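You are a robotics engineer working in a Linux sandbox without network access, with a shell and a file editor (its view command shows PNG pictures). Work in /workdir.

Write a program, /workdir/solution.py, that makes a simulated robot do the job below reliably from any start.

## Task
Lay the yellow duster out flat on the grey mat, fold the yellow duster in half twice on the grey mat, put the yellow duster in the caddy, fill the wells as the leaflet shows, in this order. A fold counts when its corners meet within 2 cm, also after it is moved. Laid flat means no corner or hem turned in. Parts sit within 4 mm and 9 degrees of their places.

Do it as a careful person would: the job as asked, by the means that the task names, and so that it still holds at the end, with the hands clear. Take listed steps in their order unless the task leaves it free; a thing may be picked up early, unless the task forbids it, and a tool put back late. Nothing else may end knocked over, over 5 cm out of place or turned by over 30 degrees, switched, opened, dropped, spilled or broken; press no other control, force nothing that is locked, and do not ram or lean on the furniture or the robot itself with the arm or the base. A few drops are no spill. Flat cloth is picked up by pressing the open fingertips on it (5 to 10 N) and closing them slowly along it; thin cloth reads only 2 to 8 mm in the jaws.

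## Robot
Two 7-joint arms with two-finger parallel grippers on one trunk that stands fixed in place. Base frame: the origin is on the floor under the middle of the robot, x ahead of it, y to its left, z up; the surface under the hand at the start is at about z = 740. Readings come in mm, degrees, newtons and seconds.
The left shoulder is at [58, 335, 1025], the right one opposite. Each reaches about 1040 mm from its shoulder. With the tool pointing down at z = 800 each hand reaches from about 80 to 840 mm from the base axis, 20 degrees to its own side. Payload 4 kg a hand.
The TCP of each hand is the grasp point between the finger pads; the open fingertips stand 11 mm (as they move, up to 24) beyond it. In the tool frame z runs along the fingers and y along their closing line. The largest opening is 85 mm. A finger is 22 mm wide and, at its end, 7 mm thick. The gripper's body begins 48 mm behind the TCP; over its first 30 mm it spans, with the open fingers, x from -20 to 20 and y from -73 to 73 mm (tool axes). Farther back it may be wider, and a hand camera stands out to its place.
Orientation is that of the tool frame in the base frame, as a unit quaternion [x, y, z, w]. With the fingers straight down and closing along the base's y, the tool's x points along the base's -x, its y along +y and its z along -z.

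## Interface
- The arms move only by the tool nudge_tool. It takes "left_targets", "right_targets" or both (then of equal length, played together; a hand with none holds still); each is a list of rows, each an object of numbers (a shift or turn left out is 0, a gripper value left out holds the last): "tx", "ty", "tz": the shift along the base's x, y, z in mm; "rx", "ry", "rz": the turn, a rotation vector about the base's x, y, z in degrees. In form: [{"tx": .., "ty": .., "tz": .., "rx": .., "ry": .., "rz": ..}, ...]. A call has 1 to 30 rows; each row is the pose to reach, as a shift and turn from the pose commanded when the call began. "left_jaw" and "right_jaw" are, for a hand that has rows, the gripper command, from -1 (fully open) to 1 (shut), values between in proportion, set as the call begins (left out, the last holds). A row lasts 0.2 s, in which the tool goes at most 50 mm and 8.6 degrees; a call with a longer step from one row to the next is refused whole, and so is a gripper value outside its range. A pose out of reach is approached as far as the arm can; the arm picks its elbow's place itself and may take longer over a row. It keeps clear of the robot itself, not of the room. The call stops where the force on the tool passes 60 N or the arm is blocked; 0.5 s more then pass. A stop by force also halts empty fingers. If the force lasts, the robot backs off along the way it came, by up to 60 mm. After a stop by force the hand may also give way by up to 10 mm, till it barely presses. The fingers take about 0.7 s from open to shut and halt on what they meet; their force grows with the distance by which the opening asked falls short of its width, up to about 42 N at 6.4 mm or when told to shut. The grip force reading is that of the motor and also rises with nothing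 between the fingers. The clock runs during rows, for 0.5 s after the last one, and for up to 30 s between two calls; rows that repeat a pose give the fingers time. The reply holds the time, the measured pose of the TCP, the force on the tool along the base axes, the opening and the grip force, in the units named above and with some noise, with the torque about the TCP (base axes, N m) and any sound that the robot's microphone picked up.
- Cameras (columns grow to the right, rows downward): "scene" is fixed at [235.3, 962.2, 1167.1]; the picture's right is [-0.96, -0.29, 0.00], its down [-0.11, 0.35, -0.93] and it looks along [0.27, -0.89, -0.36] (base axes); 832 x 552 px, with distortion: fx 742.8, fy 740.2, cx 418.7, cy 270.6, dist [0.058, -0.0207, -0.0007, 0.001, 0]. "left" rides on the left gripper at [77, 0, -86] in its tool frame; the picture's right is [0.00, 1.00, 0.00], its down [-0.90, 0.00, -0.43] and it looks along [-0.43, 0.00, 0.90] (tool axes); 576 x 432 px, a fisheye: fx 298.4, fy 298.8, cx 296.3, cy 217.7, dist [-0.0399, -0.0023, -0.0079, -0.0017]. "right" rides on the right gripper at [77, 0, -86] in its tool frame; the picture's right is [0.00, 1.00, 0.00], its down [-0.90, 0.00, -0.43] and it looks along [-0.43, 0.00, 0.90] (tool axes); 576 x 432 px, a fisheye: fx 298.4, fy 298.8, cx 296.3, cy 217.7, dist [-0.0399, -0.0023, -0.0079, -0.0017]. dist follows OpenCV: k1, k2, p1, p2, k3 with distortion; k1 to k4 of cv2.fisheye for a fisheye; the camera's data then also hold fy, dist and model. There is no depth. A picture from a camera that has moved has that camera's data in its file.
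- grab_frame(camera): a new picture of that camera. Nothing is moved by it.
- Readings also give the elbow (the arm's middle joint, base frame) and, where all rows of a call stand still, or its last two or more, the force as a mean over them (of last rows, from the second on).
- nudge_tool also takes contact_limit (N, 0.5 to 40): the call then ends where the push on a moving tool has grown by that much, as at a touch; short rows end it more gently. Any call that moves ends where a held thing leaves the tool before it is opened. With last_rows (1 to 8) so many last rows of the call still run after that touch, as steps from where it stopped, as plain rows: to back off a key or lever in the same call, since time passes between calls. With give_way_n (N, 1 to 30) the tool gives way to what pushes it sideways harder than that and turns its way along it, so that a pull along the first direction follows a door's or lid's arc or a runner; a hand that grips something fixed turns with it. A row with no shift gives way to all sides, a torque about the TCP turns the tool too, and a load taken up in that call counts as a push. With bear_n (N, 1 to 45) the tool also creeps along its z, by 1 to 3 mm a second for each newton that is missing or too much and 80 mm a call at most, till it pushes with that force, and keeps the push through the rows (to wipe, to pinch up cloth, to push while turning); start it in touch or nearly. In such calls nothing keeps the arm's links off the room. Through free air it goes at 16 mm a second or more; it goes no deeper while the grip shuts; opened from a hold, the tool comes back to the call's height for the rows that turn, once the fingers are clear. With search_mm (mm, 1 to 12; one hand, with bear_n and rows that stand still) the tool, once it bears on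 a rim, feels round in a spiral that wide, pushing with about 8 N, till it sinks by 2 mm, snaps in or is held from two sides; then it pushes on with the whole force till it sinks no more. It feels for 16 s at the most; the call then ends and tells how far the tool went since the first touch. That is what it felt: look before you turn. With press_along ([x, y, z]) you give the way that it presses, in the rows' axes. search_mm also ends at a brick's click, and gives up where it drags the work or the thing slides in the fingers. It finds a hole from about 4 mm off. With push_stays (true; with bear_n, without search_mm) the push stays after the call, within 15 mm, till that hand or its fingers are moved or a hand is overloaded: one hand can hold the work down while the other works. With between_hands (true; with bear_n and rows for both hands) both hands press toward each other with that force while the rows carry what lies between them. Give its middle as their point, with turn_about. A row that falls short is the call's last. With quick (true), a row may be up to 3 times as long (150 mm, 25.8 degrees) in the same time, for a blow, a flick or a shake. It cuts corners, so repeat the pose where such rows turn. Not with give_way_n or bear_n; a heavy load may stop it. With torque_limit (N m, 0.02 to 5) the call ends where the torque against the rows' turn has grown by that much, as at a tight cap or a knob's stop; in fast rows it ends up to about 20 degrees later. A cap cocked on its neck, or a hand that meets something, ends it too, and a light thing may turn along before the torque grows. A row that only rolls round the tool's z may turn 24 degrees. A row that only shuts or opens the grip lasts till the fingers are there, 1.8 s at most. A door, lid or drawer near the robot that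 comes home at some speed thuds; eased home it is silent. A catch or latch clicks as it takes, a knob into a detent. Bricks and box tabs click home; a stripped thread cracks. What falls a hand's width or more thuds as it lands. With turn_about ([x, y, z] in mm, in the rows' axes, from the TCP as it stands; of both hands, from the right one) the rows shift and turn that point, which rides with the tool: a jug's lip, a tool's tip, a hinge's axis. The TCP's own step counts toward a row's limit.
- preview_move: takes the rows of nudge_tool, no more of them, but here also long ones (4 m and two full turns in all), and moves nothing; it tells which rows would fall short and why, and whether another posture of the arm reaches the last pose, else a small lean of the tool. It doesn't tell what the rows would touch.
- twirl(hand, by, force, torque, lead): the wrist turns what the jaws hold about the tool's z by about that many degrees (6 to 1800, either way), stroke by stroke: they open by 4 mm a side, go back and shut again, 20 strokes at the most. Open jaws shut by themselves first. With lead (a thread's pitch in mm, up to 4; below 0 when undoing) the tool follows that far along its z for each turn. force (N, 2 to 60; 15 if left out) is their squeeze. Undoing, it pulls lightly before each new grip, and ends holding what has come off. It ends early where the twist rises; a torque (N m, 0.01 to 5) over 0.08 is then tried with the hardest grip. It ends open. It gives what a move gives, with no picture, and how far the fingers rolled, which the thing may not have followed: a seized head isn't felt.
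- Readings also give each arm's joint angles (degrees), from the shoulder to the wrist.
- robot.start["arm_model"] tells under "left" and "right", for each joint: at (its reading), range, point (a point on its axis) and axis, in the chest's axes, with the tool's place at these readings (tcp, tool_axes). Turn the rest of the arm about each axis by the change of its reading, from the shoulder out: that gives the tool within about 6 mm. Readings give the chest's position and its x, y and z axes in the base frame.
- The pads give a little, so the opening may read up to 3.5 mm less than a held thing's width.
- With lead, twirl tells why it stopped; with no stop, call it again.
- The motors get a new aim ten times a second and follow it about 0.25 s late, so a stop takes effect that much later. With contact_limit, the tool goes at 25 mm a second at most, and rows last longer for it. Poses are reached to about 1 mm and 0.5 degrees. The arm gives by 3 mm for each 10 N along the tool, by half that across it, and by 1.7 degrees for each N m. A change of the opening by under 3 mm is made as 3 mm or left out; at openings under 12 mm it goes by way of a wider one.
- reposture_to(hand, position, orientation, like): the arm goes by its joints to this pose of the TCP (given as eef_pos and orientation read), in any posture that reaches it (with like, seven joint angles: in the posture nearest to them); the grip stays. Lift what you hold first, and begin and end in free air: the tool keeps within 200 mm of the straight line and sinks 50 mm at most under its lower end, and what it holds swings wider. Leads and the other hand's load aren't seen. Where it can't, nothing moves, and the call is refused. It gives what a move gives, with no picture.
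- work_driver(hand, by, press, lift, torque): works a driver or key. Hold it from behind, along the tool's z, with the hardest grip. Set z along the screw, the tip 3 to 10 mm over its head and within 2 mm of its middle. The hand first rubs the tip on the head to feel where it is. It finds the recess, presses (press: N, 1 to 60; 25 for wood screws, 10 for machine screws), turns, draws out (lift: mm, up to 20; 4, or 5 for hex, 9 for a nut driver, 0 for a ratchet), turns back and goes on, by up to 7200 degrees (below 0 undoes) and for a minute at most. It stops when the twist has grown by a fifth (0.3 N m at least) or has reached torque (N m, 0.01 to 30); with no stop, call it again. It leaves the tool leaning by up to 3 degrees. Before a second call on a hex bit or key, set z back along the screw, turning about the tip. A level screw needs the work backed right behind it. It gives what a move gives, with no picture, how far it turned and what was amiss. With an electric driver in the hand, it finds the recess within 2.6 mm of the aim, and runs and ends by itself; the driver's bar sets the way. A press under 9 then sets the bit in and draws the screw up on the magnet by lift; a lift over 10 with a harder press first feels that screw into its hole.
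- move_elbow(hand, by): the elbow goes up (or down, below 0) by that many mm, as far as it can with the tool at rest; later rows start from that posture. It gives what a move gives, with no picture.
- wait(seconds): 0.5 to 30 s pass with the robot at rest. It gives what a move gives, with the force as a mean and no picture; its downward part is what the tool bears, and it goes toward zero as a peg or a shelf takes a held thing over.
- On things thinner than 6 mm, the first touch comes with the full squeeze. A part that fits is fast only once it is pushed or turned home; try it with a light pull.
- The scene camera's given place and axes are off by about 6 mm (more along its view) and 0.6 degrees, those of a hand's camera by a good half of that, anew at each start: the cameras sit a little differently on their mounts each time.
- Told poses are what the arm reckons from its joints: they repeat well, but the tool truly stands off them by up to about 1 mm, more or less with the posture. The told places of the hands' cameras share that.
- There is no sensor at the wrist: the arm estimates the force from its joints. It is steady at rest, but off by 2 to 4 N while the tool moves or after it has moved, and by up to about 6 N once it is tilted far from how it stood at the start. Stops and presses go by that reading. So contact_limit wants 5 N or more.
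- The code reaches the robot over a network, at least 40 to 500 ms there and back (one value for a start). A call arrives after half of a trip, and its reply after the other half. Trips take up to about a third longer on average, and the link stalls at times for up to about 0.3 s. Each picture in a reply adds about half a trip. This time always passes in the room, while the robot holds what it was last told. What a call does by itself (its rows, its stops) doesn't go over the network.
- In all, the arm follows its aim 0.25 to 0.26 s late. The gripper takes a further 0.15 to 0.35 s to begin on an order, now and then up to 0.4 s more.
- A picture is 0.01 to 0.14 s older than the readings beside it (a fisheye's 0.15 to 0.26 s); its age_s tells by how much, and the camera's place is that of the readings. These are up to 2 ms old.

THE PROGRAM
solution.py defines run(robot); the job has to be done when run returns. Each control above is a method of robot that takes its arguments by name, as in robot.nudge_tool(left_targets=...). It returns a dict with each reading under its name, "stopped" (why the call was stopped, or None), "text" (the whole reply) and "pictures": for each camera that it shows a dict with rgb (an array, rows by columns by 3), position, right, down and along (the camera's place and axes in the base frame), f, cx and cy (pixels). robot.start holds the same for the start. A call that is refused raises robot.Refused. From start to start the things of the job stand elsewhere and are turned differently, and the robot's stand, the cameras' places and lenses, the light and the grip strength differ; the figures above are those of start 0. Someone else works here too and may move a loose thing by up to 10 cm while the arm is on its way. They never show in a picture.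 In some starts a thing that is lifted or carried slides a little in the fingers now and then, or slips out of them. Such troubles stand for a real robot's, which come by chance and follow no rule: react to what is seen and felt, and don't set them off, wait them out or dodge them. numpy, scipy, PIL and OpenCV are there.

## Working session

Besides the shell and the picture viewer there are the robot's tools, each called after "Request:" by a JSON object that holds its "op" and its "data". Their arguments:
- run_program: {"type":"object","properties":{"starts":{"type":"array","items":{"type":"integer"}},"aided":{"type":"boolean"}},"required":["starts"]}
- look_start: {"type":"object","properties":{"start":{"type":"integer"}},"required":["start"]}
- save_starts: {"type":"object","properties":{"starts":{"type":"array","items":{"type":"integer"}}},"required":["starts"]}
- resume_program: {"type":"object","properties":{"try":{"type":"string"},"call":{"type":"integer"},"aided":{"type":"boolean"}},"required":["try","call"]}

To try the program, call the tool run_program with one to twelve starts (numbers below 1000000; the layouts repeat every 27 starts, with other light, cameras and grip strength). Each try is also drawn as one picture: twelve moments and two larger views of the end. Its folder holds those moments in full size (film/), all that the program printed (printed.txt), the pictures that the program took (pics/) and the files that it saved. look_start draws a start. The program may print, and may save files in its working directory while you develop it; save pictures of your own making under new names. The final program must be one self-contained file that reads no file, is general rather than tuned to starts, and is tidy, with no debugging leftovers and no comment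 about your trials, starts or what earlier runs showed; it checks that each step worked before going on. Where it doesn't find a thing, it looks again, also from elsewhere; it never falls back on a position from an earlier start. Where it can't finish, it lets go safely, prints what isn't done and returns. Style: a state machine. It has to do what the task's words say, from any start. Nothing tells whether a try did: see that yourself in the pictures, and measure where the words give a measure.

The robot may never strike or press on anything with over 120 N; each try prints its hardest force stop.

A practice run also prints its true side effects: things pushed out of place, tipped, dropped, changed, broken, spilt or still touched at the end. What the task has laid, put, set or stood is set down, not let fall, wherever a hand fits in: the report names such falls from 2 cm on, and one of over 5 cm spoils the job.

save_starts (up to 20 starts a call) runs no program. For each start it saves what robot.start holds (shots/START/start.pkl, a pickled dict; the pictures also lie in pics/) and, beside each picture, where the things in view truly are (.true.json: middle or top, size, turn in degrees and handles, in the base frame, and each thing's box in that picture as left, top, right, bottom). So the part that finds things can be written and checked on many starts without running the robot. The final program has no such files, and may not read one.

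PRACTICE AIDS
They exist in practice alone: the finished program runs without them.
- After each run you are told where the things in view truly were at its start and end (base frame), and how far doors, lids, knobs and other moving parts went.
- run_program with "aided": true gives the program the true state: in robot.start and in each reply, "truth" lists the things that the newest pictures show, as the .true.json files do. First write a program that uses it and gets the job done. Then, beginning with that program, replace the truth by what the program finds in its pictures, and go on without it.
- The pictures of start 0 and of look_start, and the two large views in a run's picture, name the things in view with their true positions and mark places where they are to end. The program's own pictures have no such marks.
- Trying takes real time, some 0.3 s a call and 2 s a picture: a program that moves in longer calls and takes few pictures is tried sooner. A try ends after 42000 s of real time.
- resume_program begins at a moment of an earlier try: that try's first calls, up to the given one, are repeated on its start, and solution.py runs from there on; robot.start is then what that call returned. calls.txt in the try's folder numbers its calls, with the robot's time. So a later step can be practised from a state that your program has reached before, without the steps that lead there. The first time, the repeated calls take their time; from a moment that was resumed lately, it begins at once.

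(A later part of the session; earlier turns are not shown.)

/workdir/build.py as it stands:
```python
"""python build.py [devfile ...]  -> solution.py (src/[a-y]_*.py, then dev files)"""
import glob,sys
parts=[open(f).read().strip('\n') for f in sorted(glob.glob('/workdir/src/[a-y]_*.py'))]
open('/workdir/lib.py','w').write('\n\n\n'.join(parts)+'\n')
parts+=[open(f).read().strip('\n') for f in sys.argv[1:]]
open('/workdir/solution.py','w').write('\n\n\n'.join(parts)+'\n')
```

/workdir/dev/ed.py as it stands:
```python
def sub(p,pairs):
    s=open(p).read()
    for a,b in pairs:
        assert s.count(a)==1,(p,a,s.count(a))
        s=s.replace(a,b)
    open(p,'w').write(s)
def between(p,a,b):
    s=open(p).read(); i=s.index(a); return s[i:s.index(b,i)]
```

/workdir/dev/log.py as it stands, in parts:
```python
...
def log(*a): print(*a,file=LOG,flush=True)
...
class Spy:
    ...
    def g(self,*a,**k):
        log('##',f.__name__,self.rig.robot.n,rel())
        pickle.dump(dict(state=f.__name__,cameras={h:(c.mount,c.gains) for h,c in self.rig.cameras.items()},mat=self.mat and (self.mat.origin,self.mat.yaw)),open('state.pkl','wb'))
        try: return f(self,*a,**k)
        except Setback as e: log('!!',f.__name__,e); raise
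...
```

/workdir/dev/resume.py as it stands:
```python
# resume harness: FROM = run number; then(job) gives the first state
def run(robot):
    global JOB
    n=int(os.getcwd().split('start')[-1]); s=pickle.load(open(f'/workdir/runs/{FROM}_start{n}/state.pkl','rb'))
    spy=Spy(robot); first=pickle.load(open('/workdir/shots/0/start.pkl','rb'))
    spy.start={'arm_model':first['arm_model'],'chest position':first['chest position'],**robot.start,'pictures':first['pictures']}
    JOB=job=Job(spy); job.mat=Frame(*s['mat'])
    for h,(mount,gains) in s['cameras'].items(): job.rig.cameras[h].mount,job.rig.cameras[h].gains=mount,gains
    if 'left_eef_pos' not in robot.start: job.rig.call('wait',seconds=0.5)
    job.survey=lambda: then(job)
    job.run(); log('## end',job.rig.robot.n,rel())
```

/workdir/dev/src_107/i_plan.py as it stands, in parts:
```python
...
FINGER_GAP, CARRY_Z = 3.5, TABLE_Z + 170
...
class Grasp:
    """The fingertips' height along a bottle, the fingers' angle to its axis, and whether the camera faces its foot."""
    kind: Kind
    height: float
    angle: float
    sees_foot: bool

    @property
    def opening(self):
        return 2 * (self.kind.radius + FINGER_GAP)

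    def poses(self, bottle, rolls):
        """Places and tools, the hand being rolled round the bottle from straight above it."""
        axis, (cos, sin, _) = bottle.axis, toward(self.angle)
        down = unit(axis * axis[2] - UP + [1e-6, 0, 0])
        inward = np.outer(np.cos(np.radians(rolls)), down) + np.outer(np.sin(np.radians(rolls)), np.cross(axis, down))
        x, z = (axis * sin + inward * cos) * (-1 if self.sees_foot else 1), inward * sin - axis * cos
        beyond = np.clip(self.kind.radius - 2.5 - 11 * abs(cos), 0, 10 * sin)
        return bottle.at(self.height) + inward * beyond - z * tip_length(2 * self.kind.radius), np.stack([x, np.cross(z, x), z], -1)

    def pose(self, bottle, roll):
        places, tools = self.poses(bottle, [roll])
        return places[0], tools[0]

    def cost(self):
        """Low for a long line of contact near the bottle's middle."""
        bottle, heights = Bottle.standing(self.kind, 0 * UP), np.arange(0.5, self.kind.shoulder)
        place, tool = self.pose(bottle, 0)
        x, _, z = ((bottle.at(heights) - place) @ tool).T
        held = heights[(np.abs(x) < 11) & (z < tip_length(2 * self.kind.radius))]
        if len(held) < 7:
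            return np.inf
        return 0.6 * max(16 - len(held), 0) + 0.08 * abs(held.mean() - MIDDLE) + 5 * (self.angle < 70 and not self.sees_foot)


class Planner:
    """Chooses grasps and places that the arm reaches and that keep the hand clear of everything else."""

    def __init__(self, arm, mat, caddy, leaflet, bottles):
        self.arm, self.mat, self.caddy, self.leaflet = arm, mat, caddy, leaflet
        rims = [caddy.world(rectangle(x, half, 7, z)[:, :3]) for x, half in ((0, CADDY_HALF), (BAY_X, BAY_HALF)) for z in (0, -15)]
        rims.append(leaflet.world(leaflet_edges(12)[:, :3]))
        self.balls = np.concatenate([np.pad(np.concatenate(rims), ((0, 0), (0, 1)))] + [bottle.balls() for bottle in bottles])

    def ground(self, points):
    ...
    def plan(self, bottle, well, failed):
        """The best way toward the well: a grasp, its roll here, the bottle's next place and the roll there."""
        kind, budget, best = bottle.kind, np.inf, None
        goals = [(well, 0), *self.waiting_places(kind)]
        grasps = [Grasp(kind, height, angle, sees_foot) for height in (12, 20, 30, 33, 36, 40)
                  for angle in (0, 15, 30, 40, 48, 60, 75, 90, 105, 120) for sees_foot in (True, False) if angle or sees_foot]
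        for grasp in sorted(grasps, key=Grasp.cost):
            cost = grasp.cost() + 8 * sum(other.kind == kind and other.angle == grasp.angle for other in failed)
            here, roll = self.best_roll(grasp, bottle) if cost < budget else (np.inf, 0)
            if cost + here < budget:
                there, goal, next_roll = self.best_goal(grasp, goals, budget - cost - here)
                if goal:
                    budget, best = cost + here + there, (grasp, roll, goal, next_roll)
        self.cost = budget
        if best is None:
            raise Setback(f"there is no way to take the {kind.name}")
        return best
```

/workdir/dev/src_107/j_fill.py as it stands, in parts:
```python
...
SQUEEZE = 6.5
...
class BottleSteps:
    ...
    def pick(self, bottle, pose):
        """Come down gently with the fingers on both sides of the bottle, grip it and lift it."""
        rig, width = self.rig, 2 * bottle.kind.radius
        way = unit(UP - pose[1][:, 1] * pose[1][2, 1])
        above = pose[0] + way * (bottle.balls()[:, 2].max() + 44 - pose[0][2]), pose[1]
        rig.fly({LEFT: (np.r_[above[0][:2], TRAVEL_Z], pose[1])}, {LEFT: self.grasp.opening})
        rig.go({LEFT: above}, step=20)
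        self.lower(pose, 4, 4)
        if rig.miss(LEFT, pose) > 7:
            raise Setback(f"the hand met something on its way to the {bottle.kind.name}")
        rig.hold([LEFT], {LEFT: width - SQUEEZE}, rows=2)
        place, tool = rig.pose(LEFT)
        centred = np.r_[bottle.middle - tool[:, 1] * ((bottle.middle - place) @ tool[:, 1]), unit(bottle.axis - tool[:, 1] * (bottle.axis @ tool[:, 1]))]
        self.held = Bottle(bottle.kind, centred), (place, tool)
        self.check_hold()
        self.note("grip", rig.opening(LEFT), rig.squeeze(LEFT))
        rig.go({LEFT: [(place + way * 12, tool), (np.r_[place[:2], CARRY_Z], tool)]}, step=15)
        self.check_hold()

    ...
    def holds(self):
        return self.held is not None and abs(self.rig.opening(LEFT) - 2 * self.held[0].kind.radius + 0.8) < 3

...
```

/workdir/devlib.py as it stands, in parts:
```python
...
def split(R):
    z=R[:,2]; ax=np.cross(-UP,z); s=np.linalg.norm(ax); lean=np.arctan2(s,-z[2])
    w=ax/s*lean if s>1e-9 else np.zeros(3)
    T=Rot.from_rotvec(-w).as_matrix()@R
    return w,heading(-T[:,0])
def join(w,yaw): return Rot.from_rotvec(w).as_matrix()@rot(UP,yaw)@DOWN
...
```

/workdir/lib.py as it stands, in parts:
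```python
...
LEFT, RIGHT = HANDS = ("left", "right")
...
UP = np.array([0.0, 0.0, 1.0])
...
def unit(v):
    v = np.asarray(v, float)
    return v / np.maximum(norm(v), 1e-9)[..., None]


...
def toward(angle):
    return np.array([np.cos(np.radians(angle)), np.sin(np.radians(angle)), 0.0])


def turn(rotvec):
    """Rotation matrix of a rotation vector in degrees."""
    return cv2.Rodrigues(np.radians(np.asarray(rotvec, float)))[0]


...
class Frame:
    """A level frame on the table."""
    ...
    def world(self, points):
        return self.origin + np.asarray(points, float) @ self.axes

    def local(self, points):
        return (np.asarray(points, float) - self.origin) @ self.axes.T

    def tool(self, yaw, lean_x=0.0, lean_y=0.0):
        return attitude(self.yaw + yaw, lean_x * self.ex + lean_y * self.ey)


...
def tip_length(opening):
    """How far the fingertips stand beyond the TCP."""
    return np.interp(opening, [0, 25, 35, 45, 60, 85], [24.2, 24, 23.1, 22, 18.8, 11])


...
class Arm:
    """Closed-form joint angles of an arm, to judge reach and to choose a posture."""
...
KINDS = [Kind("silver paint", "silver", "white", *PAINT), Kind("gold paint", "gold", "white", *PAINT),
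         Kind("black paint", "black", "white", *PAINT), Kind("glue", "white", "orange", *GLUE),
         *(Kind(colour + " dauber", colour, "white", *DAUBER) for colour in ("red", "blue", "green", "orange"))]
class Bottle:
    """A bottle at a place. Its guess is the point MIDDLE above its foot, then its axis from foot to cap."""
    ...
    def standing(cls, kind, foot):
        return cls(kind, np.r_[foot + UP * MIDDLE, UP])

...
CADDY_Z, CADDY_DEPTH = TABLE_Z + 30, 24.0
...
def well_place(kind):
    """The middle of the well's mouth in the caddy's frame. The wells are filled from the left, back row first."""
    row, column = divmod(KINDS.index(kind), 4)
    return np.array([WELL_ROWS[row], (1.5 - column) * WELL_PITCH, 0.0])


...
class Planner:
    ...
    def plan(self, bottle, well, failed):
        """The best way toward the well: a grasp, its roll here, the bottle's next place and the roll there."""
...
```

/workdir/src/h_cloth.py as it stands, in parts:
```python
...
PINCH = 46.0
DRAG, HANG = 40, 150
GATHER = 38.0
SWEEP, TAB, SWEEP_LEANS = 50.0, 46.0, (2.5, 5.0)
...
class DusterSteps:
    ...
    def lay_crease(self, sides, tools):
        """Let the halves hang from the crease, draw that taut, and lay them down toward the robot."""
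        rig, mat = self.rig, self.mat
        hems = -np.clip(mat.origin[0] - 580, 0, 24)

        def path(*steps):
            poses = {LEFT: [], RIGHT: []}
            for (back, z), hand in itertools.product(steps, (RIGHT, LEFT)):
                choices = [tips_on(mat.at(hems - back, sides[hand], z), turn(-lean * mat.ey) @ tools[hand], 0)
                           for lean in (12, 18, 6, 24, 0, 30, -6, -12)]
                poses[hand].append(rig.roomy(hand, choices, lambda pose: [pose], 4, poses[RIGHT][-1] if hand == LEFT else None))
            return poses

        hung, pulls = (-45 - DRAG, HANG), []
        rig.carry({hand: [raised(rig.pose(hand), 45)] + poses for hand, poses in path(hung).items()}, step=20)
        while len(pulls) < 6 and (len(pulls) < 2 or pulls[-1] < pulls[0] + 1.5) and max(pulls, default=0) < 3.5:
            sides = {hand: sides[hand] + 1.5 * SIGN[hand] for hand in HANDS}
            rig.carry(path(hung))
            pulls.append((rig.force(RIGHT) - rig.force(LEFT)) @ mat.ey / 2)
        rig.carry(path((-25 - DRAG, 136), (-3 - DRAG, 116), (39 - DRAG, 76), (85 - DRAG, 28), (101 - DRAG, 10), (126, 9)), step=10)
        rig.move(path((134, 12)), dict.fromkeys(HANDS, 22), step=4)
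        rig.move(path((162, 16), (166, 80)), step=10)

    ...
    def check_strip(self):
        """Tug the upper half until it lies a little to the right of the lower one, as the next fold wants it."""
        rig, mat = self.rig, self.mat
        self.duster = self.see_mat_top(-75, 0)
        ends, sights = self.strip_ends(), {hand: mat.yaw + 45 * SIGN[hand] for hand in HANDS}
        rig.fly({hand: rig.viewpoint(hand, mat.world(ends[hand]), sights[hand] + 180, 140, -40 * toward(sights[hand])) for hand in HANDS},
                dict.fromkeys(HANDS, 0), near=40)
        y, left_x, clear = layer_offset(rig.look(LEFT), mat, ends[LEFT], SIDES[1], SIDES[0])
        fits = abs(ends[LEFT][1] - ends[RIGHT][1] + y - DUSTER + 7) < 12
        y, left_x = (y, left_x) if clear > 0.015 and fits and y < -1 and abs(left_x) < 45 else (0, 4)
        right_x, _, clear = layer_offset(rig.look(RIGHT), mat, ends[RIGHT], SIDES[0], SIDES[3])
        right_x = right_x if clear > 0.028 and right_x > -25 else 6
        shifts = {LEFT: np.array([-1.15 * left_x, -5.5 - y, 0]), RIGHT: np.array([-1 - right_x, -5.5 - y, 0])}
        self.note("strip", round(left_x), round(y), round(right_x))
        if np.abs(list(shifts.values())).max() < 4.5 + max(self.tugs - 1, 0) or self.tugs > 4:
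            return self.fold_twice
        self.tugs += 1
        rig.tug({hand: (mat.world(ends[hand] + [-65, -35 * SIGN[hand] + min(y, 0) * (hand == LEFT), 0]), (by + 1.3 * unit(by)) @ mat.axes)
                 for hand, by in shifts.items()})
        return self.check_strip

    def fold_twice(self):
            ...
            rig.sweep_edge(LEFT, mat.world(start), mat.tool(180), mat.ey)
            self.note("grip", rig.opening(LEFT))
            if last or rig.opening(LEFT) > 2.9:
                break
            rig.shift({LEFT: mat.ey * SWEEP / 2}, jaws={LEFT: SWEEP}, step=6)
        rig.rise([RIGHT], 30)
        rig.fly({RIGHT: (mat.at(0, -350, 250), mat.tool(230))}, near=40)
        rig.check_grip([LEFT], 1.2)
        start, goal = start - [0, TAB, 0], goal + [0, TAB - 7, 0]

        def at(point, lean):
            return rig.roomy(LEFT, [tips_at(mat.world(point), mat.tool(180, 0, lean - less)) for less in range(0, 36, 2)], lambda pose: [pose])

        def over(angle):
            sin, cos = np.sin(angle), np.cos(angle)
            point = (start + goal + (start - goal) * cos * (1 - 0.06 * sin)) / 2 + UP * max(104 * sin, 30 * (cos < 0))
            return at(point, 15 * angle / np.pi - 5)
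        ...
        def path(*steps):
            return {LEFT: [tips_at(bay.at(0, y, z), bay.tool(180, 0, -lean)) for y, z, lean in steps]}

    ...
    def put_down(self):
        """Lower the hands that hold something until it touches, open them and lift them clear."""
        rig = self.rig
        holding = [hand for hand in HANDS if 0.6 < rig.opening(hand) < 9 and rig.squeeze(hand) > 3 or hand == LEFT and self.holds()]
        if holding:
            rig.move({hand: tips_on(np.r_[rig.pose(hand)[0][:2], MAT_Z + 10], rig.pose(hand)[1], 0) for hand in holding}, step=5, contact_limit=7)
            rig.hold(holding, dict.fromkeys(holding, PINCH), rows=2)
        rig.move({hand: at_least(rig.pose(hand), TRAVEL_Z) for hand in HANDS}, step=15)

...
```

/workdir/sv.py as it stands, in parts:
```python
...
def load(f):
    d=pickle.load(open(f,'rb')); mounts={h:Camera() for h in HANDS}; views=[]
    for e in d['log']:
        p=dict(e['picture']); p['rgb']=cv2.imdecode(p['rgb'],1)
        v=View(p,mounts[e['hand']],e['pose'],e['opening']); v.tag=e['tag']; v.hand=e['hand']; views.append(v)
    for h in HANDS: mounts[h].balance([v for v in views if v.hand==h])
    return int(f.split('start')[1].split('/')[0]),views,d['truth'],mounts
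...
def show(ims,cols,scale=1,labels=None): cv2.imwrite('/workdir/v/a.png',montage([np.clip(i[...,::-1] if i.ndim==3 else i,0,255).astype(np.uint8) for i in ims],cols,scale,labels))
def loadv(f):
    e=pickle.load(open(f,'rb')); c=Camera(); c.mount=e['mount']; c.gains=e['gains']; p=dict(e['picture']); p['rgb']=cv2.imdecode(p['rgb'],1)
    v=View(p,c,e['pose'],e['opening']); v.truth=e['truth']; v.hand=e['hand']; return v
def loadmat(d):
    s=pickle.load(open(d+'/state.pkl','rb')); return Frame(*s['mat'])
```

```bash
cd /workdir; cat > dev/_len.py <<'E'
import glob,re,numpy as np
def lens(*runs):
  for d in sorted(sum([glob.glob(f'runs/{r}_*') for r in runs],[]),key=lambda d:(int(d[-3:])//27%3,d)):
    L=open(d+'/log.txt').read()
    def arr(l): return np.array(eval(re.search(r'(\[\[.*\]\]) top',l)[1]),float)
    try:
        a=arr(L[L.rindex('## fold_once'):].split('\n')[0])
        S=[s for s in L[L.rindex('## fold_once'):].split('\n## ') if s.startswith('check_strip')]
        B=[arr([l for l in s.split('\n') if ' look ' in l][0]) for s in S]
    except Exception as e: print(d,e); continue
    n=np.linalg.norm; b=B[0]
    print(d[-3:],*re.findall('## var (.*)',L),'flat up %d lo %d'%(n(a[1]-a[0]),n(a[2]-a[3])),'|',' ; '.join('up %d lo %d'%(n(b[1]-b[0]),n(b[2]-b[3])) for b in B),'| R',(b[0]-b[3])[:2],'L',(b[1]-b[2])[:2],re.findall('#> lost (\[.+\])',L))
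E
python - <<'E'
exec(open('dev/_len.py').read()); lens('116')
E
./f3.sh 116 | sort -k2,3 | cut -c1-220
```

```text
486 40 150 flat up 301 lo 302 | up 301 lo 293 ; up 301 lo 293 | R [  4. -16.] L [ 6. -8.] []
489 40 150 flat up 301 lo 301 | up 301 lo 292 | R [  2. -16.] L [ 2. -7.] []
503 40 150 flat up 300 lo 299 | up 301 lo 294 ; up 300 lo 294 | R [  5. -14.] L [ 6. -7.] []
508 40 150 flat up 300 lo 300 | up 300 lo 297 ; up 300 lo 297 | R [ 10. -13.] L [  5. -10.] []
513 40 178 flat up 299 lo 301 | up 299 lo 295 ; up 300 lo 294 | R [ 7. -6.] L [ 2. -2.] []
516 40 178 flat up 300 lo 301 | up 302 lo 301 ; up 301 lo 301 ; up 301 lo 301 | R [  7. -15.] L [ -1. -14.] []
530 40 178 flat up 300 lo 300 | up 300 lo 295 ; up 301 lo 295 | R [  8. -12.] L [ 4. -7.] []
535 40 178 flat up 300 lo 299 | up 299 lo 291 ; up 298 lo 291 | R [  2. -18.] L [  6. -10.] []
540 75 150 flat up 301 lo 301 | up 300 lo 292 ; up 300 lo 293 | R [  5. -10.] L [ 1. -2.] []
543 75 150 flat up 301 lo 302 | up 303 lo 298 ; up 302 lo 297 | R [  5. -16.] L [  4. -11.] []
557 75 150 flat up 300 lo 301 | up 300 lo 295 ; up 300 lo 295 | R [  4. -13.] L [10. -8.] []
562 75 150 flat up 299 lo 300 | up 298 lo 290 | R [  2. -11.] L [ 3. -3.] []
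486 40 150 |   4,-10   0, -2 w3.6 2.4 |   5,-13   2,-14  -1, -1 z23 =26 |   4,-16   1,-21   0,-12 z 9 =21 |   4,-16   1,-21   0,-12 z 9 =21 |   6, -9   1, -5   1,  3 z12 =17
489 40 150 |   2,-16   2, -7 w2.7 4.1 2.0 |   2,-19  -1,-12  -5, -3 z20 =26 |   2,-20  -1,-14  -5,-11 z 8 =20 |   2,-20  -1,-14  -5,-11 z 8 =20 |   5,-13   1, -6  -1,  0 z 8 =16
503 40 150 |   3,-11   1, -5 w3.2 2.5 |   4,-13   7,-12   4, -5 z15 =17 |   4,-17   7,-17   2,-14 z 8 =18 |   4,-17   7,-17   2,-14 z 8 =18 |   5,-12   5, -5   0, -1 z13 =17
508 40 150 |   3, -8   0, -5 w3.7 1.9 |   5,-12  -2,-12   1, -1 z12 =16 |   6,-13  -2,-15   0, -6 z 8 =15 |   6,-13  -2,-15   0, -6 z 8 =15 |   7,-12   0, -7   2,  1 z10 =17
513 40 178 |   0,-10   4, -4 w3.6 2.4 |   1,-12 -10,-10  -6,  0 z18 =22 |   1,-13 -10,-15  -7, -9 z 9 =18 |   1,-13 -10,-15  -7, -9 z 9 =18 |   3, -9  -6, -4  -4,  2 z11 =17
516 40 178 |   5, -4  -1, -4 w8.5 2.5 |   6, -7   9,  4   5,  7 z11 =17 |   6, -7   9,  2   4,  1 z 7 =10 |   6, -7   9,  2   4,  1 z 7 =10 |   8, -3   6,  7   2,  6 z 8 =12
530 40 178 |   0,-11   1, -5 w4.4 2.5 |   2,-12   0,-10   3, -3 z13 =15 |   1,-13   1,-11   3, -8 z 9 =13 |   1,-13   1,-11   3, -8 z 9 =13 |   4, -6   5, -1   6,  2 z10 =12
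535 40 178 |   1,-12  -2, -5 w3.5 2.3 |   2,-15   2,-12   4, -2 z17 =21 |   2,-15   2,-14   3,-10 z 9 =15 |   2,-15   2,-14   3,-10 z 9 =15 |   4, -9   3, -2   5,  1 z10 =14
540 75 150 |  -3,-12   1, -5 w3.2 2.3 |  -1,-15  -1,-17  -3, -9 z16 =18 |  -1,-16  -1,-18  -4,-16 z10 =19 |  -1,-16  -1,-18  -4,-16 z10 =19 |   2, -8   3, -2   0,  0 z12 =14
543 75 150 |  -2,-10   1, -5 w3.4 1.9 |   2,-13   2,-11   3,  0 z15 =19 |   2,-14   2,-12   2, -6 z10 =14 |   2,-14   2,-12   2, -6 z10 =14 |   5, -8   5, -2   4,  5 z11 =17
557 75 150 |  -3,-10   1, -5 w3.6 2.0 |  -1,-14   5, -5   5,  3 z12 =21 |  -1,-14   6, -6   4, -2 z 9 =15 |  -1,-14   6, -6   4, -2 z 9 =15 |   3, -9   8,  1   7,  5 z11 =17
562 75 150 |   2,-11   3, -3 w3.2 2.4 |   2,-13  -1,-15  -1, -8 z15 =17 |   2,-13  -1,-16  -2,-13 z10 =16 |   2,-13  -1,-16  -2,-13 z10 =16 |   4, -9   0, -3  -1,  0 z13 =15<string>:12: SyntaxWarning: invalid escape sequence '\['
```

```bash
cd /workdir; python - <<'E'
import glob,re
for d in sorted(glob.glob('runs/*_start*')):
    try: L=open(d+'/log.txt').read()
    except: continue
    if '## fetch' not in L or int(d[5:8])<90: continue
    L=L[L.index('## find_bottles'):]
    P=open(d+'/printed.txt').read().strip().split('\n')
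    bad=re.findall('!! (.*)',L)
    print(d[5:],len(bad),'|',P[-1][:50],'|',[b[:60] for b in bad if 'does not hold' not in b and 'left the tool' not in b][:3])
E
```

```text
103_start399 1 | All done. | []
103_start400 0 | All done. | []
103_start402 2 | All done. | []
103_start403 0 | All done. | []
103_start404 0 | All done. | []
103_start405 0 | All done. | []
103_start406 15 | Not done: put the red dauber in its well; put the  | ['fetch the red dauber was not found', 'fetch the red dauber was not found', 'fetch the red dauber was not found']
103_start407 1 | All done. | []
103_start408 2 | All done. | ['fetch a move was stopped: out of reach']
103_start409 2 | All done. | []
107_start411 7 | Not done: put the red dauber in its well; put the  | ['fetch there is no way to take the red dauber', 'fetch there is no way to take the red dauber', 'fetch there is no way to take the red dauber']
107_start412 0 | All done. | []
107_start413 0 | All done. | []
107_start415 0 | All done. | []
107_start416 0 | All done. | []
107_start417 0 | All done. | []
107_start418 0 | All done. | []
107_start423 0 | All done. | []
107_start433 0 | All done. | []
```

```bash
cd /workdir; for d in 103_start406 107_start411 103_start402 103_start408 103_start409; do echo == $d; sed -n '/## find_bottles/,$p' runs/$d/log.txt | grep -B6 -A8 '!! ' | grep -v "nudge.*q\[[-0-9, ]*\] *$" | cut -c1-210 | head -24; done; cat dev/bot.py; ls runs | grep -c .; for r in 098 099 100 101 104 105 106; do ls -d runs/${r}_* | wc -l; done
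```

```text
== 103_start406
#> grip 21.6 32.8
269 nudge t537 l p[365, 433, 907] F[-1, 1, -1] w15.7 g0 q[29, 13, 32, 128, 23, 39, -100] stopped in row 9 (left hand): the held thing left the tool; the commanded pose is now the measured one 
!! fetch a move was stopped: stopped in row 9 (left hand): the held thing left the tool; the commanded pose is now the measured one
## recover_bottle 269 red[363, 393, 768, 119, 0]
## find_bottles 270 
272 look left 
274 look left 
--
292 look left 
#> red dauber 0.17 [362.46 396.64 757.     0.03  -1.     0.  ]
294 look left 
#> wells 0.42 [100.2   0.3   0. ]
## fetch 294 
!! fetch the red dauber was not found
## recover_bottle 294 
## find_bottles 295 
297 look left 
299 look left 
--
317 look left 
#> red dauber 0.17 [362.29 396.77 757.     0.05  -1.     0.  ]
319 look left 
#> wells 0.42 [101.    0.6   0. ]
## fetch 319 
== 107_start411
#> grip 29.6 16.1
286 nudge t634 l p[548, 432, 910] F[0, -2, 1] w22.8 g0 q[-6, 33, 10, 88, -6, 60, 17] stopped in row 8 (left hand): the held thing left the tool; the commanded pose is now the measured one 
!! fetch a move was stopped: stopped in row 8 (left hand): the held thing left the tool; the commanded pose is now the measured one
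## recover_bottle 286 
## find_bottles 287 
289 look left 
291 look left 
#> wells 0.39 [101.    0.9   0. ]
--
#> grip 21.7 16.7
## insert 362 red[504, -64, 894, 90, 0]
363 nudge t824 l p[527, 62, 910] F[-1, 0, 1] w14.8 g0 q[62, 34, 17, 103, 46, 40, 8] stopped in row 13 (left hand): the held thing left the tool; the commanded pose is now the measured one 
!! insert a move was stopped: stopped in row 13 (left hand): the held thing left the tool; the commanded pose is now the measured one
## recover_bottle 363 red[595, 52, 751, 90, 0]
## find_bottles 364 
366 look left 
368 look left 
#> wells 0.39 [101.3   0.6   0. ]
--
#> red dauber 0.26 [596.13  50.47 753.64  -1.     0.05   0.  ]
## check_wells 388 
390 look left 
#> wells 0.38 [99.4 -0.3  0. ]
## fetch 390 
== 103_start402
#> grip 29.6 32.1
216 nudge t438 l p[596, 593, 896] F[0, -1, 0] w20.3 g0 q[-22, 46, 10, 65, -8, 70, 31] stopped in row 7 (left hand): the held thing left the tool; the commanded pose is now the measured one 
!! fetch a move was stopped: stopped in row 7 (left hand): the held thing left the tool; the commanded pose is now the measured one
## recover_bottle 216 gol[595, 648, 768, 78, 0]
## find_bottles 217 gol[596, 655, 757, 97, 0]
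219 look left 
221 look left 
--
#> grip 21.6 32.2
324 nudge t670 l p[452, 651, 828] F[0, -1, 0] w15.7 g0 q[-73, 73, -41, 55, 0, 92, 125] stopped in row 5 (left hand): the held thing left the tool; the commanded pose is now the measured one 
!! fetch a move was stopped: stopped in row 5 (left hand): the held thing left the tool; the commanded pose is now the measured one
## recover_bottle 324 
## find_bottles 325 blu[455, 626, 751, 90, 0]
327 look left 
329 look left 
== 103_start408
363 repos t701 l p[451, -118, 970] F[1, 0, 0] w85.0 g0 q[58, 59, -1, 29, 21, 109, 129]  
!! fetch a move was stopped: out of reach
## recover_bottle 365 
## find_bottles 366 
368 look left 
370 look left 
--
## insert 451 gre[455, -52, 897, 90, 0]
452 nudge t886 l p[482, 67, 910] F[2, -1, 2] w14.7 g0 q[31, 32, -32, 120, 88, 54, -69] stopped in row 9 (left hand): the held thing left the tool; the commanded pose is now the measured one 
454 repos t895 l p[556, 237, 970] F[1, -1, 1] w14.7 g0 q[26, 24, -2, 98, 37, 54, 86]  
!! insert the hand does not hold the green dauber
## recover_bottle 455 gre[395, 122, 755, 90, 0]
## find_bottles 456 
458 look left 
460 look left 
== 103_start409
## insert 259 gol[724, 511, 885, 0, 0]
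260 nudge t576 l p[732, 447, 910] F[0, 1, 2] w23.5 g0 q[-30, 61, -55, 50, 44, 76, -68] stopped in row 11 (left hand): the held thing left the tool; the commanded pose is now the measured one 
262 repos t587 l p[756, 290, 970] F[0, 3, 0] w23.5 g0 q[9, 56, -1, 32, 15, 87, 110]  
!! insert the hand does not hold the gold paint
## recover_bottle 263 gol[860, 461, 755, 90, 0]
## find_bottles 264 
266 look left 
268 look left 
--
#> grip 21.6 17.8
374 nudge t869 l p[525, 446, 910] F[-1, 1, 1] w14.9 g0 q[-33, 34, -29, 91, 18, 60, -2] stopped in row 8 (left hand): the held thing left the tool; the commanded pose is now the measured one 
!! fetch a move was stopped: stopped in row 8 (left hand): the held thing left the tool; the commanded pose is now the measured one
## recover_bottle 374 blu[534, 446, 778, 18, 0]
## find_bottles 375 blu[525, 448, 776, 0, 0]
377 look left 
379 look left 
Job.find_duster=lambda self: self.find_bottles
348
1
1
1
1
1
1
1
```

```bash
cd /workdir; cp -r src dev/src_116; python - <<'E'
exec(open('dev/ed.py').read())
sub('src/h_cloth.py',[
("DRAG, HANG = 40, 150\n",""),
("(-45 - DRAG, HANG)","(-85, 178)"),
("path((-25 - DRAG, 136), (-3 - DRAG, 116), (39 - DRAG, 76), (85 - DRAG, 28), (101 - DRAG, 10), (126, 9))","path((-65, 136), (-43, 116), (-1, 76), (45, 28), (61, 10), (126, 9))"),
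("-1.15 * left_x, -5.5 - y, 0]), RIGHT: np.array([-1 - right_x, -5.5 - y, 0])","-1.15 * left_x, -4.5 - y, 0]), RIGHT: np.array([-2 - right_x, -4.5 - y, 0])"),
("goal + [0, TAB - 7, 0]","goal + [0, TAB - 6, 0]"),
])
sub('src/i_plan.py',[
("""    @property
    def opening(self):
        return 2 * (self.kind.radius + FINGER_GAP)
""","""    @property
    def width(self):
        return 2 * self.kind.radius

    @property
    def opening(self):
        return self.width + 2 * FINGER_GAP
"""),
("- z * tip_length(2 * self.kind.radius), np.stack","- z * tip_length(self.width), np.stack"),
("(z < tip_length(2 * self.kind.radius))]","(z < tip_length(self.width))]"),
("""    def cost(self):
        \"\"\"Low for""","""    def settled(self, bottle, pose):
        \"\"\"The bottle after the fingers have shut on it.\"\"\"
        across = pose[1][:, 1]
        return Bottle(self.kind, np.r_[bottle.middle - across * ((bottle.middle - pose[0]) @ across), unit(bottle.axis - across * (bottle.axis @ across))])

    def cost(self):
        \"\"\"Low for"""),
("""class Planner:
""","""class EndGrasp(Grasp):
    \"\"\"The fingers on the foot and the cap, for a bottle that lies close along something.\"\"\"

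    @property
    def width(self):
        return self.kind.height

    def poses(self, bottle, rolls):
        places, tools = super().poses(bottle, rolls)
        tools = tools @ turn(UP * 90)
        return places + tools[:, :, 0] * max(15 - self.kind.radius, 2), tools

    def settled(self, bottle, pose):
        return bottle

    def cost(self):
        return 12 if self.opening < 85 else np.inf


class Planner:
"""),
("""        for grasp in sorted(grasps, key=Grasp.cost):
            cost = grasp.cost() + 8 * sum(other.kind == kind and other.angle == grasp.angle for other in failed)
""","""        grasps += [EndGrasp(kind, kind.height / 2, 90, sees_foot) for sees_foot in (True, False)]
        for grasp in sorted(grasps, key=lambda grasp: grasp.cost()):
            cost = grasp.cost() + 8 * sum((other.kind, other.angle, other.width) == (kind, grasp.angle, grasp.width) for other in failed)
"""),
])
sub('src/j_fill.py',[
("        rig, width = self.rig, 2 * bottle.kind.radius\n","        rig = self.rig\n"),
("{LEFT: width - SQUEEZE}","{LEFT: self.grasp.width - SQUEEZE}"),
("""        centred = np.r_[bottle.middle - tool[:, 1] * ((bottle.middle - place) @ tool[:, 1]), unit(bottle.axis - tool[:, 1] * (bottle.axis @ tool[:, 1]))]
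        self.held = Bottle(bottle.kind, centred), (place, tool)
""","""        self.held = self.grasp.settled(bottle, (place, tool)), (place, tool)
"""),
("- 2 * self.held[0].kind.radius + 0.8) < 3","- self.grasp.width + 0.8) < 3"),
])
E
python build.py; sed -n '/## recover_bottle 363/,$p' runs/107_start411/log.txt | grep "#>" | head; python - <<'E'
from sv import *
d='runs/107_start411'
vs=[loadv(f) for f in sorted(glob.glob(d+'/view3[6-9]*l.pkl'))]
print(len(vs)); T={}
for v in vs: T.update(v.truth)
for k,t in T.items(): print(k,t.get('centre',t.get('top')),t.get('yaw'),t.get('tilt'))
show([v.raw for v in vs[-6:]],3)
E
```

```text
#> wells 0.39 [101.3   0.6   0. ]
#> orange dauber 0.37 [459.45 410.86 774.     0.     0.     1.  ]
#> green dauber 0.42 [471.97 345.18 774.     0.     0.     1.  ]
#> blue dauber 0.42 [601.96 330.22 774.     0.     0.     1.  ]
#> red dauber 0.08 [830.97 329.08 769.71  -0.57  -0.49   0.66]
#> red dauber 0.26 [596.13  50.47 753.64  -1.     0.05   0.  ]
#> wells 0.38 [99.4 -0.3  0. ]
#> wells 0.39 [101.2  -0.2   0. ]
#> orange dauber 0.37 [459.16 411.41 774.     0.     0.     1.  ]
#> green dauber 0.42 [471.63 345.3  774.     0.     0.     1.  ]
17
yellow duster [460.0, 176.0, 750.0] None None
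grey mat_top [542.0, -152.0, 744.0] -86.0 None
caddy_top [467.0, 170.0, 746.0] -92.0 None
caddy [516.0, 169.0, 755.0] -92.0 0
silver paint bottle [647.0, 236.0, 783.0] -161.0 0
gold paint bottle [643.0, 188.0, 783.0] -70.0 0
black paint bottle [642.0, 141.0, 783.0] 44.0 0
white glue bottle [640.0, 92.0, 792.0] -171.0 0
red paint dauber [595.0, 52.0, 751.0] -92.0 90
blue paint dauber [602.0, 330.0, 776.0] 96.0 0
green paint dauber [472.0, 345.0, 776.0] 34.0 0
orange paint dauber [459.0, 411.0, 776.0] 13.0 0
bottle board [560.0, 376.0, 743.0] -93.0 0
grey mat [542.0, -152.0, 742.0] -86.0 0
caddy leaflet [874.0, 186.0, 873.0] -94.0 0
red painting t-shirt [769.0, 737.0, 772.0] None None
```

View /workdir/v/a.png

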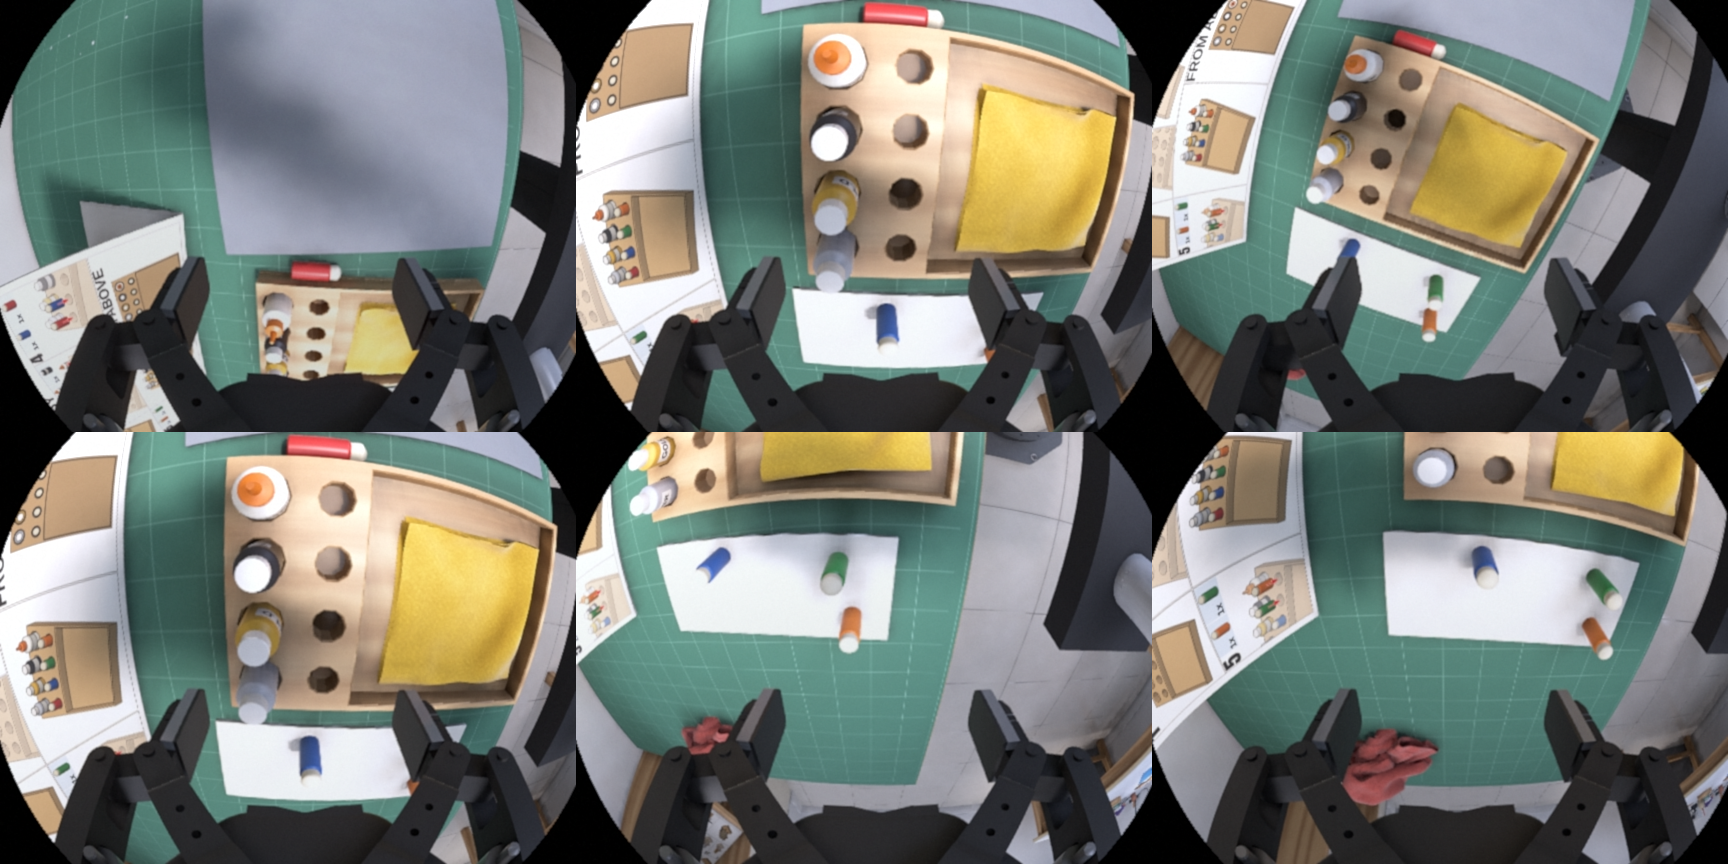

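```bash
cd /workdir; cat > dev/t5.py <<'E'
FROM='107'
MOST_SETBACKS=3
def then(job):
    job.flat=job.stowed=True; job.folds=2; job.brought=set(KINDS[:4])
    return job.find_bottles
E
python - <<'E'
from sv import *
import time
st=pickle.load(open('shots/0/start.pkl','rb')); arm=Arm(st,LEFT)
mat=loadmat('runs/107_start411'); caddy=Frame([516,169,770],-2); leaf=Frame([777,193,740],-4)
well=lambda k: Bottle.standing(k, caddy.world(well_place(k) - UP * CADDY_DEPTH))
def test(k,b,n=4):
    P=Planner(arm,mat,caddy,leaf,[well(x) for x in KINDS[:n]]); t=time.time()
    try: g,roll,goal,r2=P.plan(b,well(k),[]); print(k.name,caddy.local(b.middle).round(),type(g).__name__,g.height,g.angle,g.sees_foot,roll,goal.guess.round(1),r2,round(P.cost),round(time.time()-t,1))
    except Setback as e: print(k.name,caddy.local(b.middle).round(),e)
test(KINDS[4],Bottle(KINDS[4],[596.13,50.47,753.64,*unit([-1,0.05,0])]))
for k,n in ((KINDS[2],2),(KINDS[3],3),(KINDS[7],7)):
    r=k.radius
    for p,ax in (((80,-103-r,-30+r),0),((-40,103+r,-30+r),180),((155+r,0,-30+r),90),((-60,97-r,-24+r),0),((51-r,20,-24+r),90),((-149+r,20,-24+r),90),((-155-r,0,-30+r),90)):
        test(k,Bottle(k,np.r_[caddy.world(p),toward(caddy.yaw+ax)]),n)
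E
python build.py dev/log.py dev/resume.py dev/t5.py
```

```text
red dauber [  84. -116.  -16.] EndGrasp 30.0 90 True 0 [585.2 -59.9 755.   -1.   -0.1   0. ] 0 27 0.1
black paint [  80. -118.  -15.] EndGrasp 37.0 90 False 0 [505.4 -64.6 759.   -1.    0.    0. ] 0 27 0.2
black paint [-40. 118. -15.] EndGrasp 37.0 90 False 0 [505.4 -64.6 759.   -1.    0.    0. ] 0 27 0.2
black paint [170.   0. -15.] EndGrasp 37.0 90 False 0 [505.4 -64.6 759.   -1.    0.    0. ] 0 27 0.2
black paint [-60.  82.  -9.] EndGrasp 37.0 90 False 0 [505.4 -64.6 759.   -1.    0.    0. ] 0 27 0.2
black paint [36. 20. -9.] EndGrasp 37.0 90 True 0 [505.4 -64.6 759.   -1.    0.    0. ] 0 29 0.2
black paint [-134.   20.   -9.] EndGrasp 37.0 90 False 0 [505.4 -64.6 759.   -1.    0.    0. ] 0 27 0.2
black paint [-170.   -0.  -15.] EndGrasp 37.0 90 True 0 [505.4 -64.6 759.   -1.    0.    0. ] 0 28 0.2
glue [  80. -120.  -13.] there is no way to take the glue
glue [-40. 120. -13.] there is no way to take the glue
glue [172.   0. -13.] there is no way to take the glue
glue [-60.  80.  -7.] there is no way to take the glue
glue [34. 20. -7.] there is no way to take the glue
glue [-132.   20.   -7.] there is no way to take the glue
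glue [-172.   -0.  -13.] there is no way to take the glue
orange dauber [  80. -114.  -19.] EndGrasp 30.0 90 False 0 [505.4 -64.6 755.   -1.    0.    0. ] 0 27 0.1
orange dauber [-40. 114. -19.] EndGrasp 30.0 90 False 0 [505.4 -64.6 755.   -1.    0.    0. ] 0 27 0.1
orange dauber [166.   0. -19.] EndGrasp 30.0 90 False 0 [505.4 -64.6 755.   -1.    0.    0. ] 0 27 0.1
orange dauber [-60.  86. -13.] EndGrasp 30.0 90 False 0 [505.4 -64.6 755.   -1.    0.    0. ] 0 31 0.2
orange dauber [ 40.  20. -13.] EndGrasp 30.0 90 True 0 [585.2 -59.9 755.   -1.   -0.1   0. ] 0 33 0.1
orange dauber [-138.   20.  -13.] EndGrasp 30.0 90 False 0 [505.4 -64.6 755.   -1.    0.    0. ] 0 31 0.2
orange dauber [-166.   -0.  -19.] EndGrasp 30.0 90 True 0 [585.2 -59.9 755.   -1.   -0.1   0. ] 0 28 0.1
```

Request:
{"op": "resume_program", "data": {"try": "107_start411", "call": 364, "aided": true}}

```text
start 411: the program ran to its end; ended at 1082 s after 113 calls; force stops 0; side effects: none; picture: runs/117_start411/film.png
truly, at the start (base frame, mm): yellow duster middle [724.0, -471.0, 740.0], its own corners [[910.0, -591.0, 741.0], [846.0, -295.0, 742.0], [548.0, -355.0, 741.0], [613.0, -649.0, 736.0]], 100% lying open; grey mat top [541.0, -152.0, 744.0], turned -86.0 degrees; caddy top [467.0, 170.0, 746.0], turned -92.0 degrees; caddy middle [516.0, 169.0, 755.0], turned -92.0 degrees; silver paint bottle middle [371.0, 411.0, 755.0], turned -93.0 degrees; gold paint bottle middle [651.0, 418.0, 783.0], turned -175.0 degrees; black paint bottle middle [549.0, 432.0, 783.0], turned -51.0 degrees; white glue bottle middle [650.0, 322.0, 792.0], turned 84.0 degrees; red paint dauber middle [376.0, 324.0, 751.0], turned -91.0 degrees; blue paint dauber middle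 [602.0, 330.0, 776.0], turned 96.0 degrees; green paint dauber middle [472.0, 345.0, 776.0], turned 34.0 degrees; orange paint dauber middle [459.0, 411.0, 776.0], turned 13.0 degrees; bottle board middle [560.0, 376.0, 743.0], turned -93.0 degrees; grey mat middle [541.0, -152.0, 742.0], turned -86.0 degrees; caddy leaflet middle [874.0, 186.0, 873.0], turned -94.0 degrees
truly, at the end (base frame, mm): yellow duster middle [460.0, 176.0, 750.0], its own corners [[531.0, 101.0, 749.0], [528.0, 107.0, 750.0], [531.0, 106.0, 760.0], [533.0, 105.0, 748.0]], 27% lying open; grey mat top [542.0, -152.0, 744.0], turned -86.0 degrees; caddy top [467.0, 170.0, 746.0], turned -92.0 degrees; caddy middle [516.0, 169.0, 755.0], turned -92.0 degrees; silver paint bottle middle [647.0, 236.0, 783.0], turned -161.0 degrees; gold paint bottle middle [643.0, 188.0, 783.0], turned -70.0 degrees; black paint bottle middle [642.0, 141.0, 783.0], turned 44.0 degrees; white glue bottle middle [640.0, 92.0, 792.0], turned -171.0 degrees; red paint dauber middle [594.0, 239.0, 776.0], turned 92.0 degrees; blue paint dauber middle [593.0, 190.0, 776.0], turned 126.0 degrees; green paint dauber middle [592.0, 142.0, 776.0], turned 4.0 degrees; orange paint dauber middle [590.0, 95.0, 776.0], turned 43.0 degrees; bottle board middle [560.0, 376.0, 743.0], turned -93.0 degrees; grey mat middle [542.0, -152.0, 742.0], turned -86.0 degrees
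All done.
```

```bash
cd /workdir; grep "##\|#>\|!!" runs/117_start411/log.txt | cut -c1-170 | sed -n 1,40p; grep -n "EndGrasp" src/*.py
```

```text
## find_bottles 0 [[5, 254, 5], [3, 260, 6], [6, 259, 16], [8, 258, 4]] top 31 open 0.27
#> wells 0.37 [100.6   1.2   0. ]
#> orange dauber 0.37 [459.49 410.81 774.     0.     0.     1.  ]
#> green dauber 0.43 [471.57 345.45 774.     0.     0.     1.  ]
#> blue dauber 0.42 [601.81 330.37 774.     0.     0.     1.  ]
#> red dauber 0.06 [845.13 344.07 770.87  -0.36  -0.42   0.84]
#> red dauber 0.25 [596.    50.74 752.38  -1.     0.05   0.  ]
## check_wells 24 
#> wells 0.41 [100.    0.4   0. ]
## fetch 26 
#> red dauber 30.0 90 True 0 [585.2 -59.9 755.   -1.   -0.1   0. ] 0 27
#> seen 0.39 [ 0.02  0.82 -0.87 -0.   -0.02  0.  ]
#> grip 60.0 16.6
## set_aside 35 red[594, 51, 899, 90, 0]
#> inhand 37 red dauber [584.7068, -59.6418, 779.5085, -0.9983, -0.0569, 0.0113]
#> down [ 0.4 -0.2  0.4] [-1.3 -2.9  2.9]
## fetch 43 red[583, -60, 755, 90, 0]
#> red dauber 40 75 False 0 [594.8 238.4 774.    0.    0.    1. ] 30 7
#> seen 0.44 [ 0.09  0.39 -0.29 -0.    0.    0.  ]
#> grip 21.7 16.5
## insert 52 red[584, -59, 893, 90, 0]
#> inhand 54 red dauber [594.4045, 238.6943, 809.1769, 0.0021, 0.0064, 1.0]
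#> sunk [-0.4  0.2  0.7] [-2.1 -1.8  2. ]
## check_wells 58 red[594, 239, 776, 0, 0]
#> wells 0.41 [100.   -0.6   0. ]
## fetch 60 
#> blue dauber 30 0 True -180 [593.1 190.1 774.    0.    0.    1. ] -150 1
#> seen 0.39 [-0.59 -0.96 -0.11  0.    0.    0.  ]
#> grip 22.0 16.5
## insert 69 blu[602, 329, 887, 2, 0]
#> inhand 71 blue dauber [593.5262, 189.8264, 809.5883, -0.003, 0.0034, 1.0]
#> sunk [ 0.5 -0.6 -0.3] [-2.5 -2.5  6.3]
## check_wells 75 blu[593, 190, 776, 0, 0]
#> wells 0.4 [100.    0.1   0. ]
## fetch 77 
#> green dauber 30 0 True -180 [591.4 142.4 774.    0.    0.    1. ] 150 1
#> seen 0.32 [-1.03 -0.75  0.    0.    0.    0.  ]
#> grip 22.0 16.3
## insert 86 gre[472, 345, 887, 1, 0]
#> inhand 88 green dauber [591.3007, 142.9317, 810.0005, -0.001, -0.0039, 1.0]
src/i_plan.py:54:class EndGrasp(Grasp):
src/i_plan.py:142:        grasps += [EndGrasp(kind, kind.height / 2, 90, sees_foot) for sees_foot in (True, False)]
```

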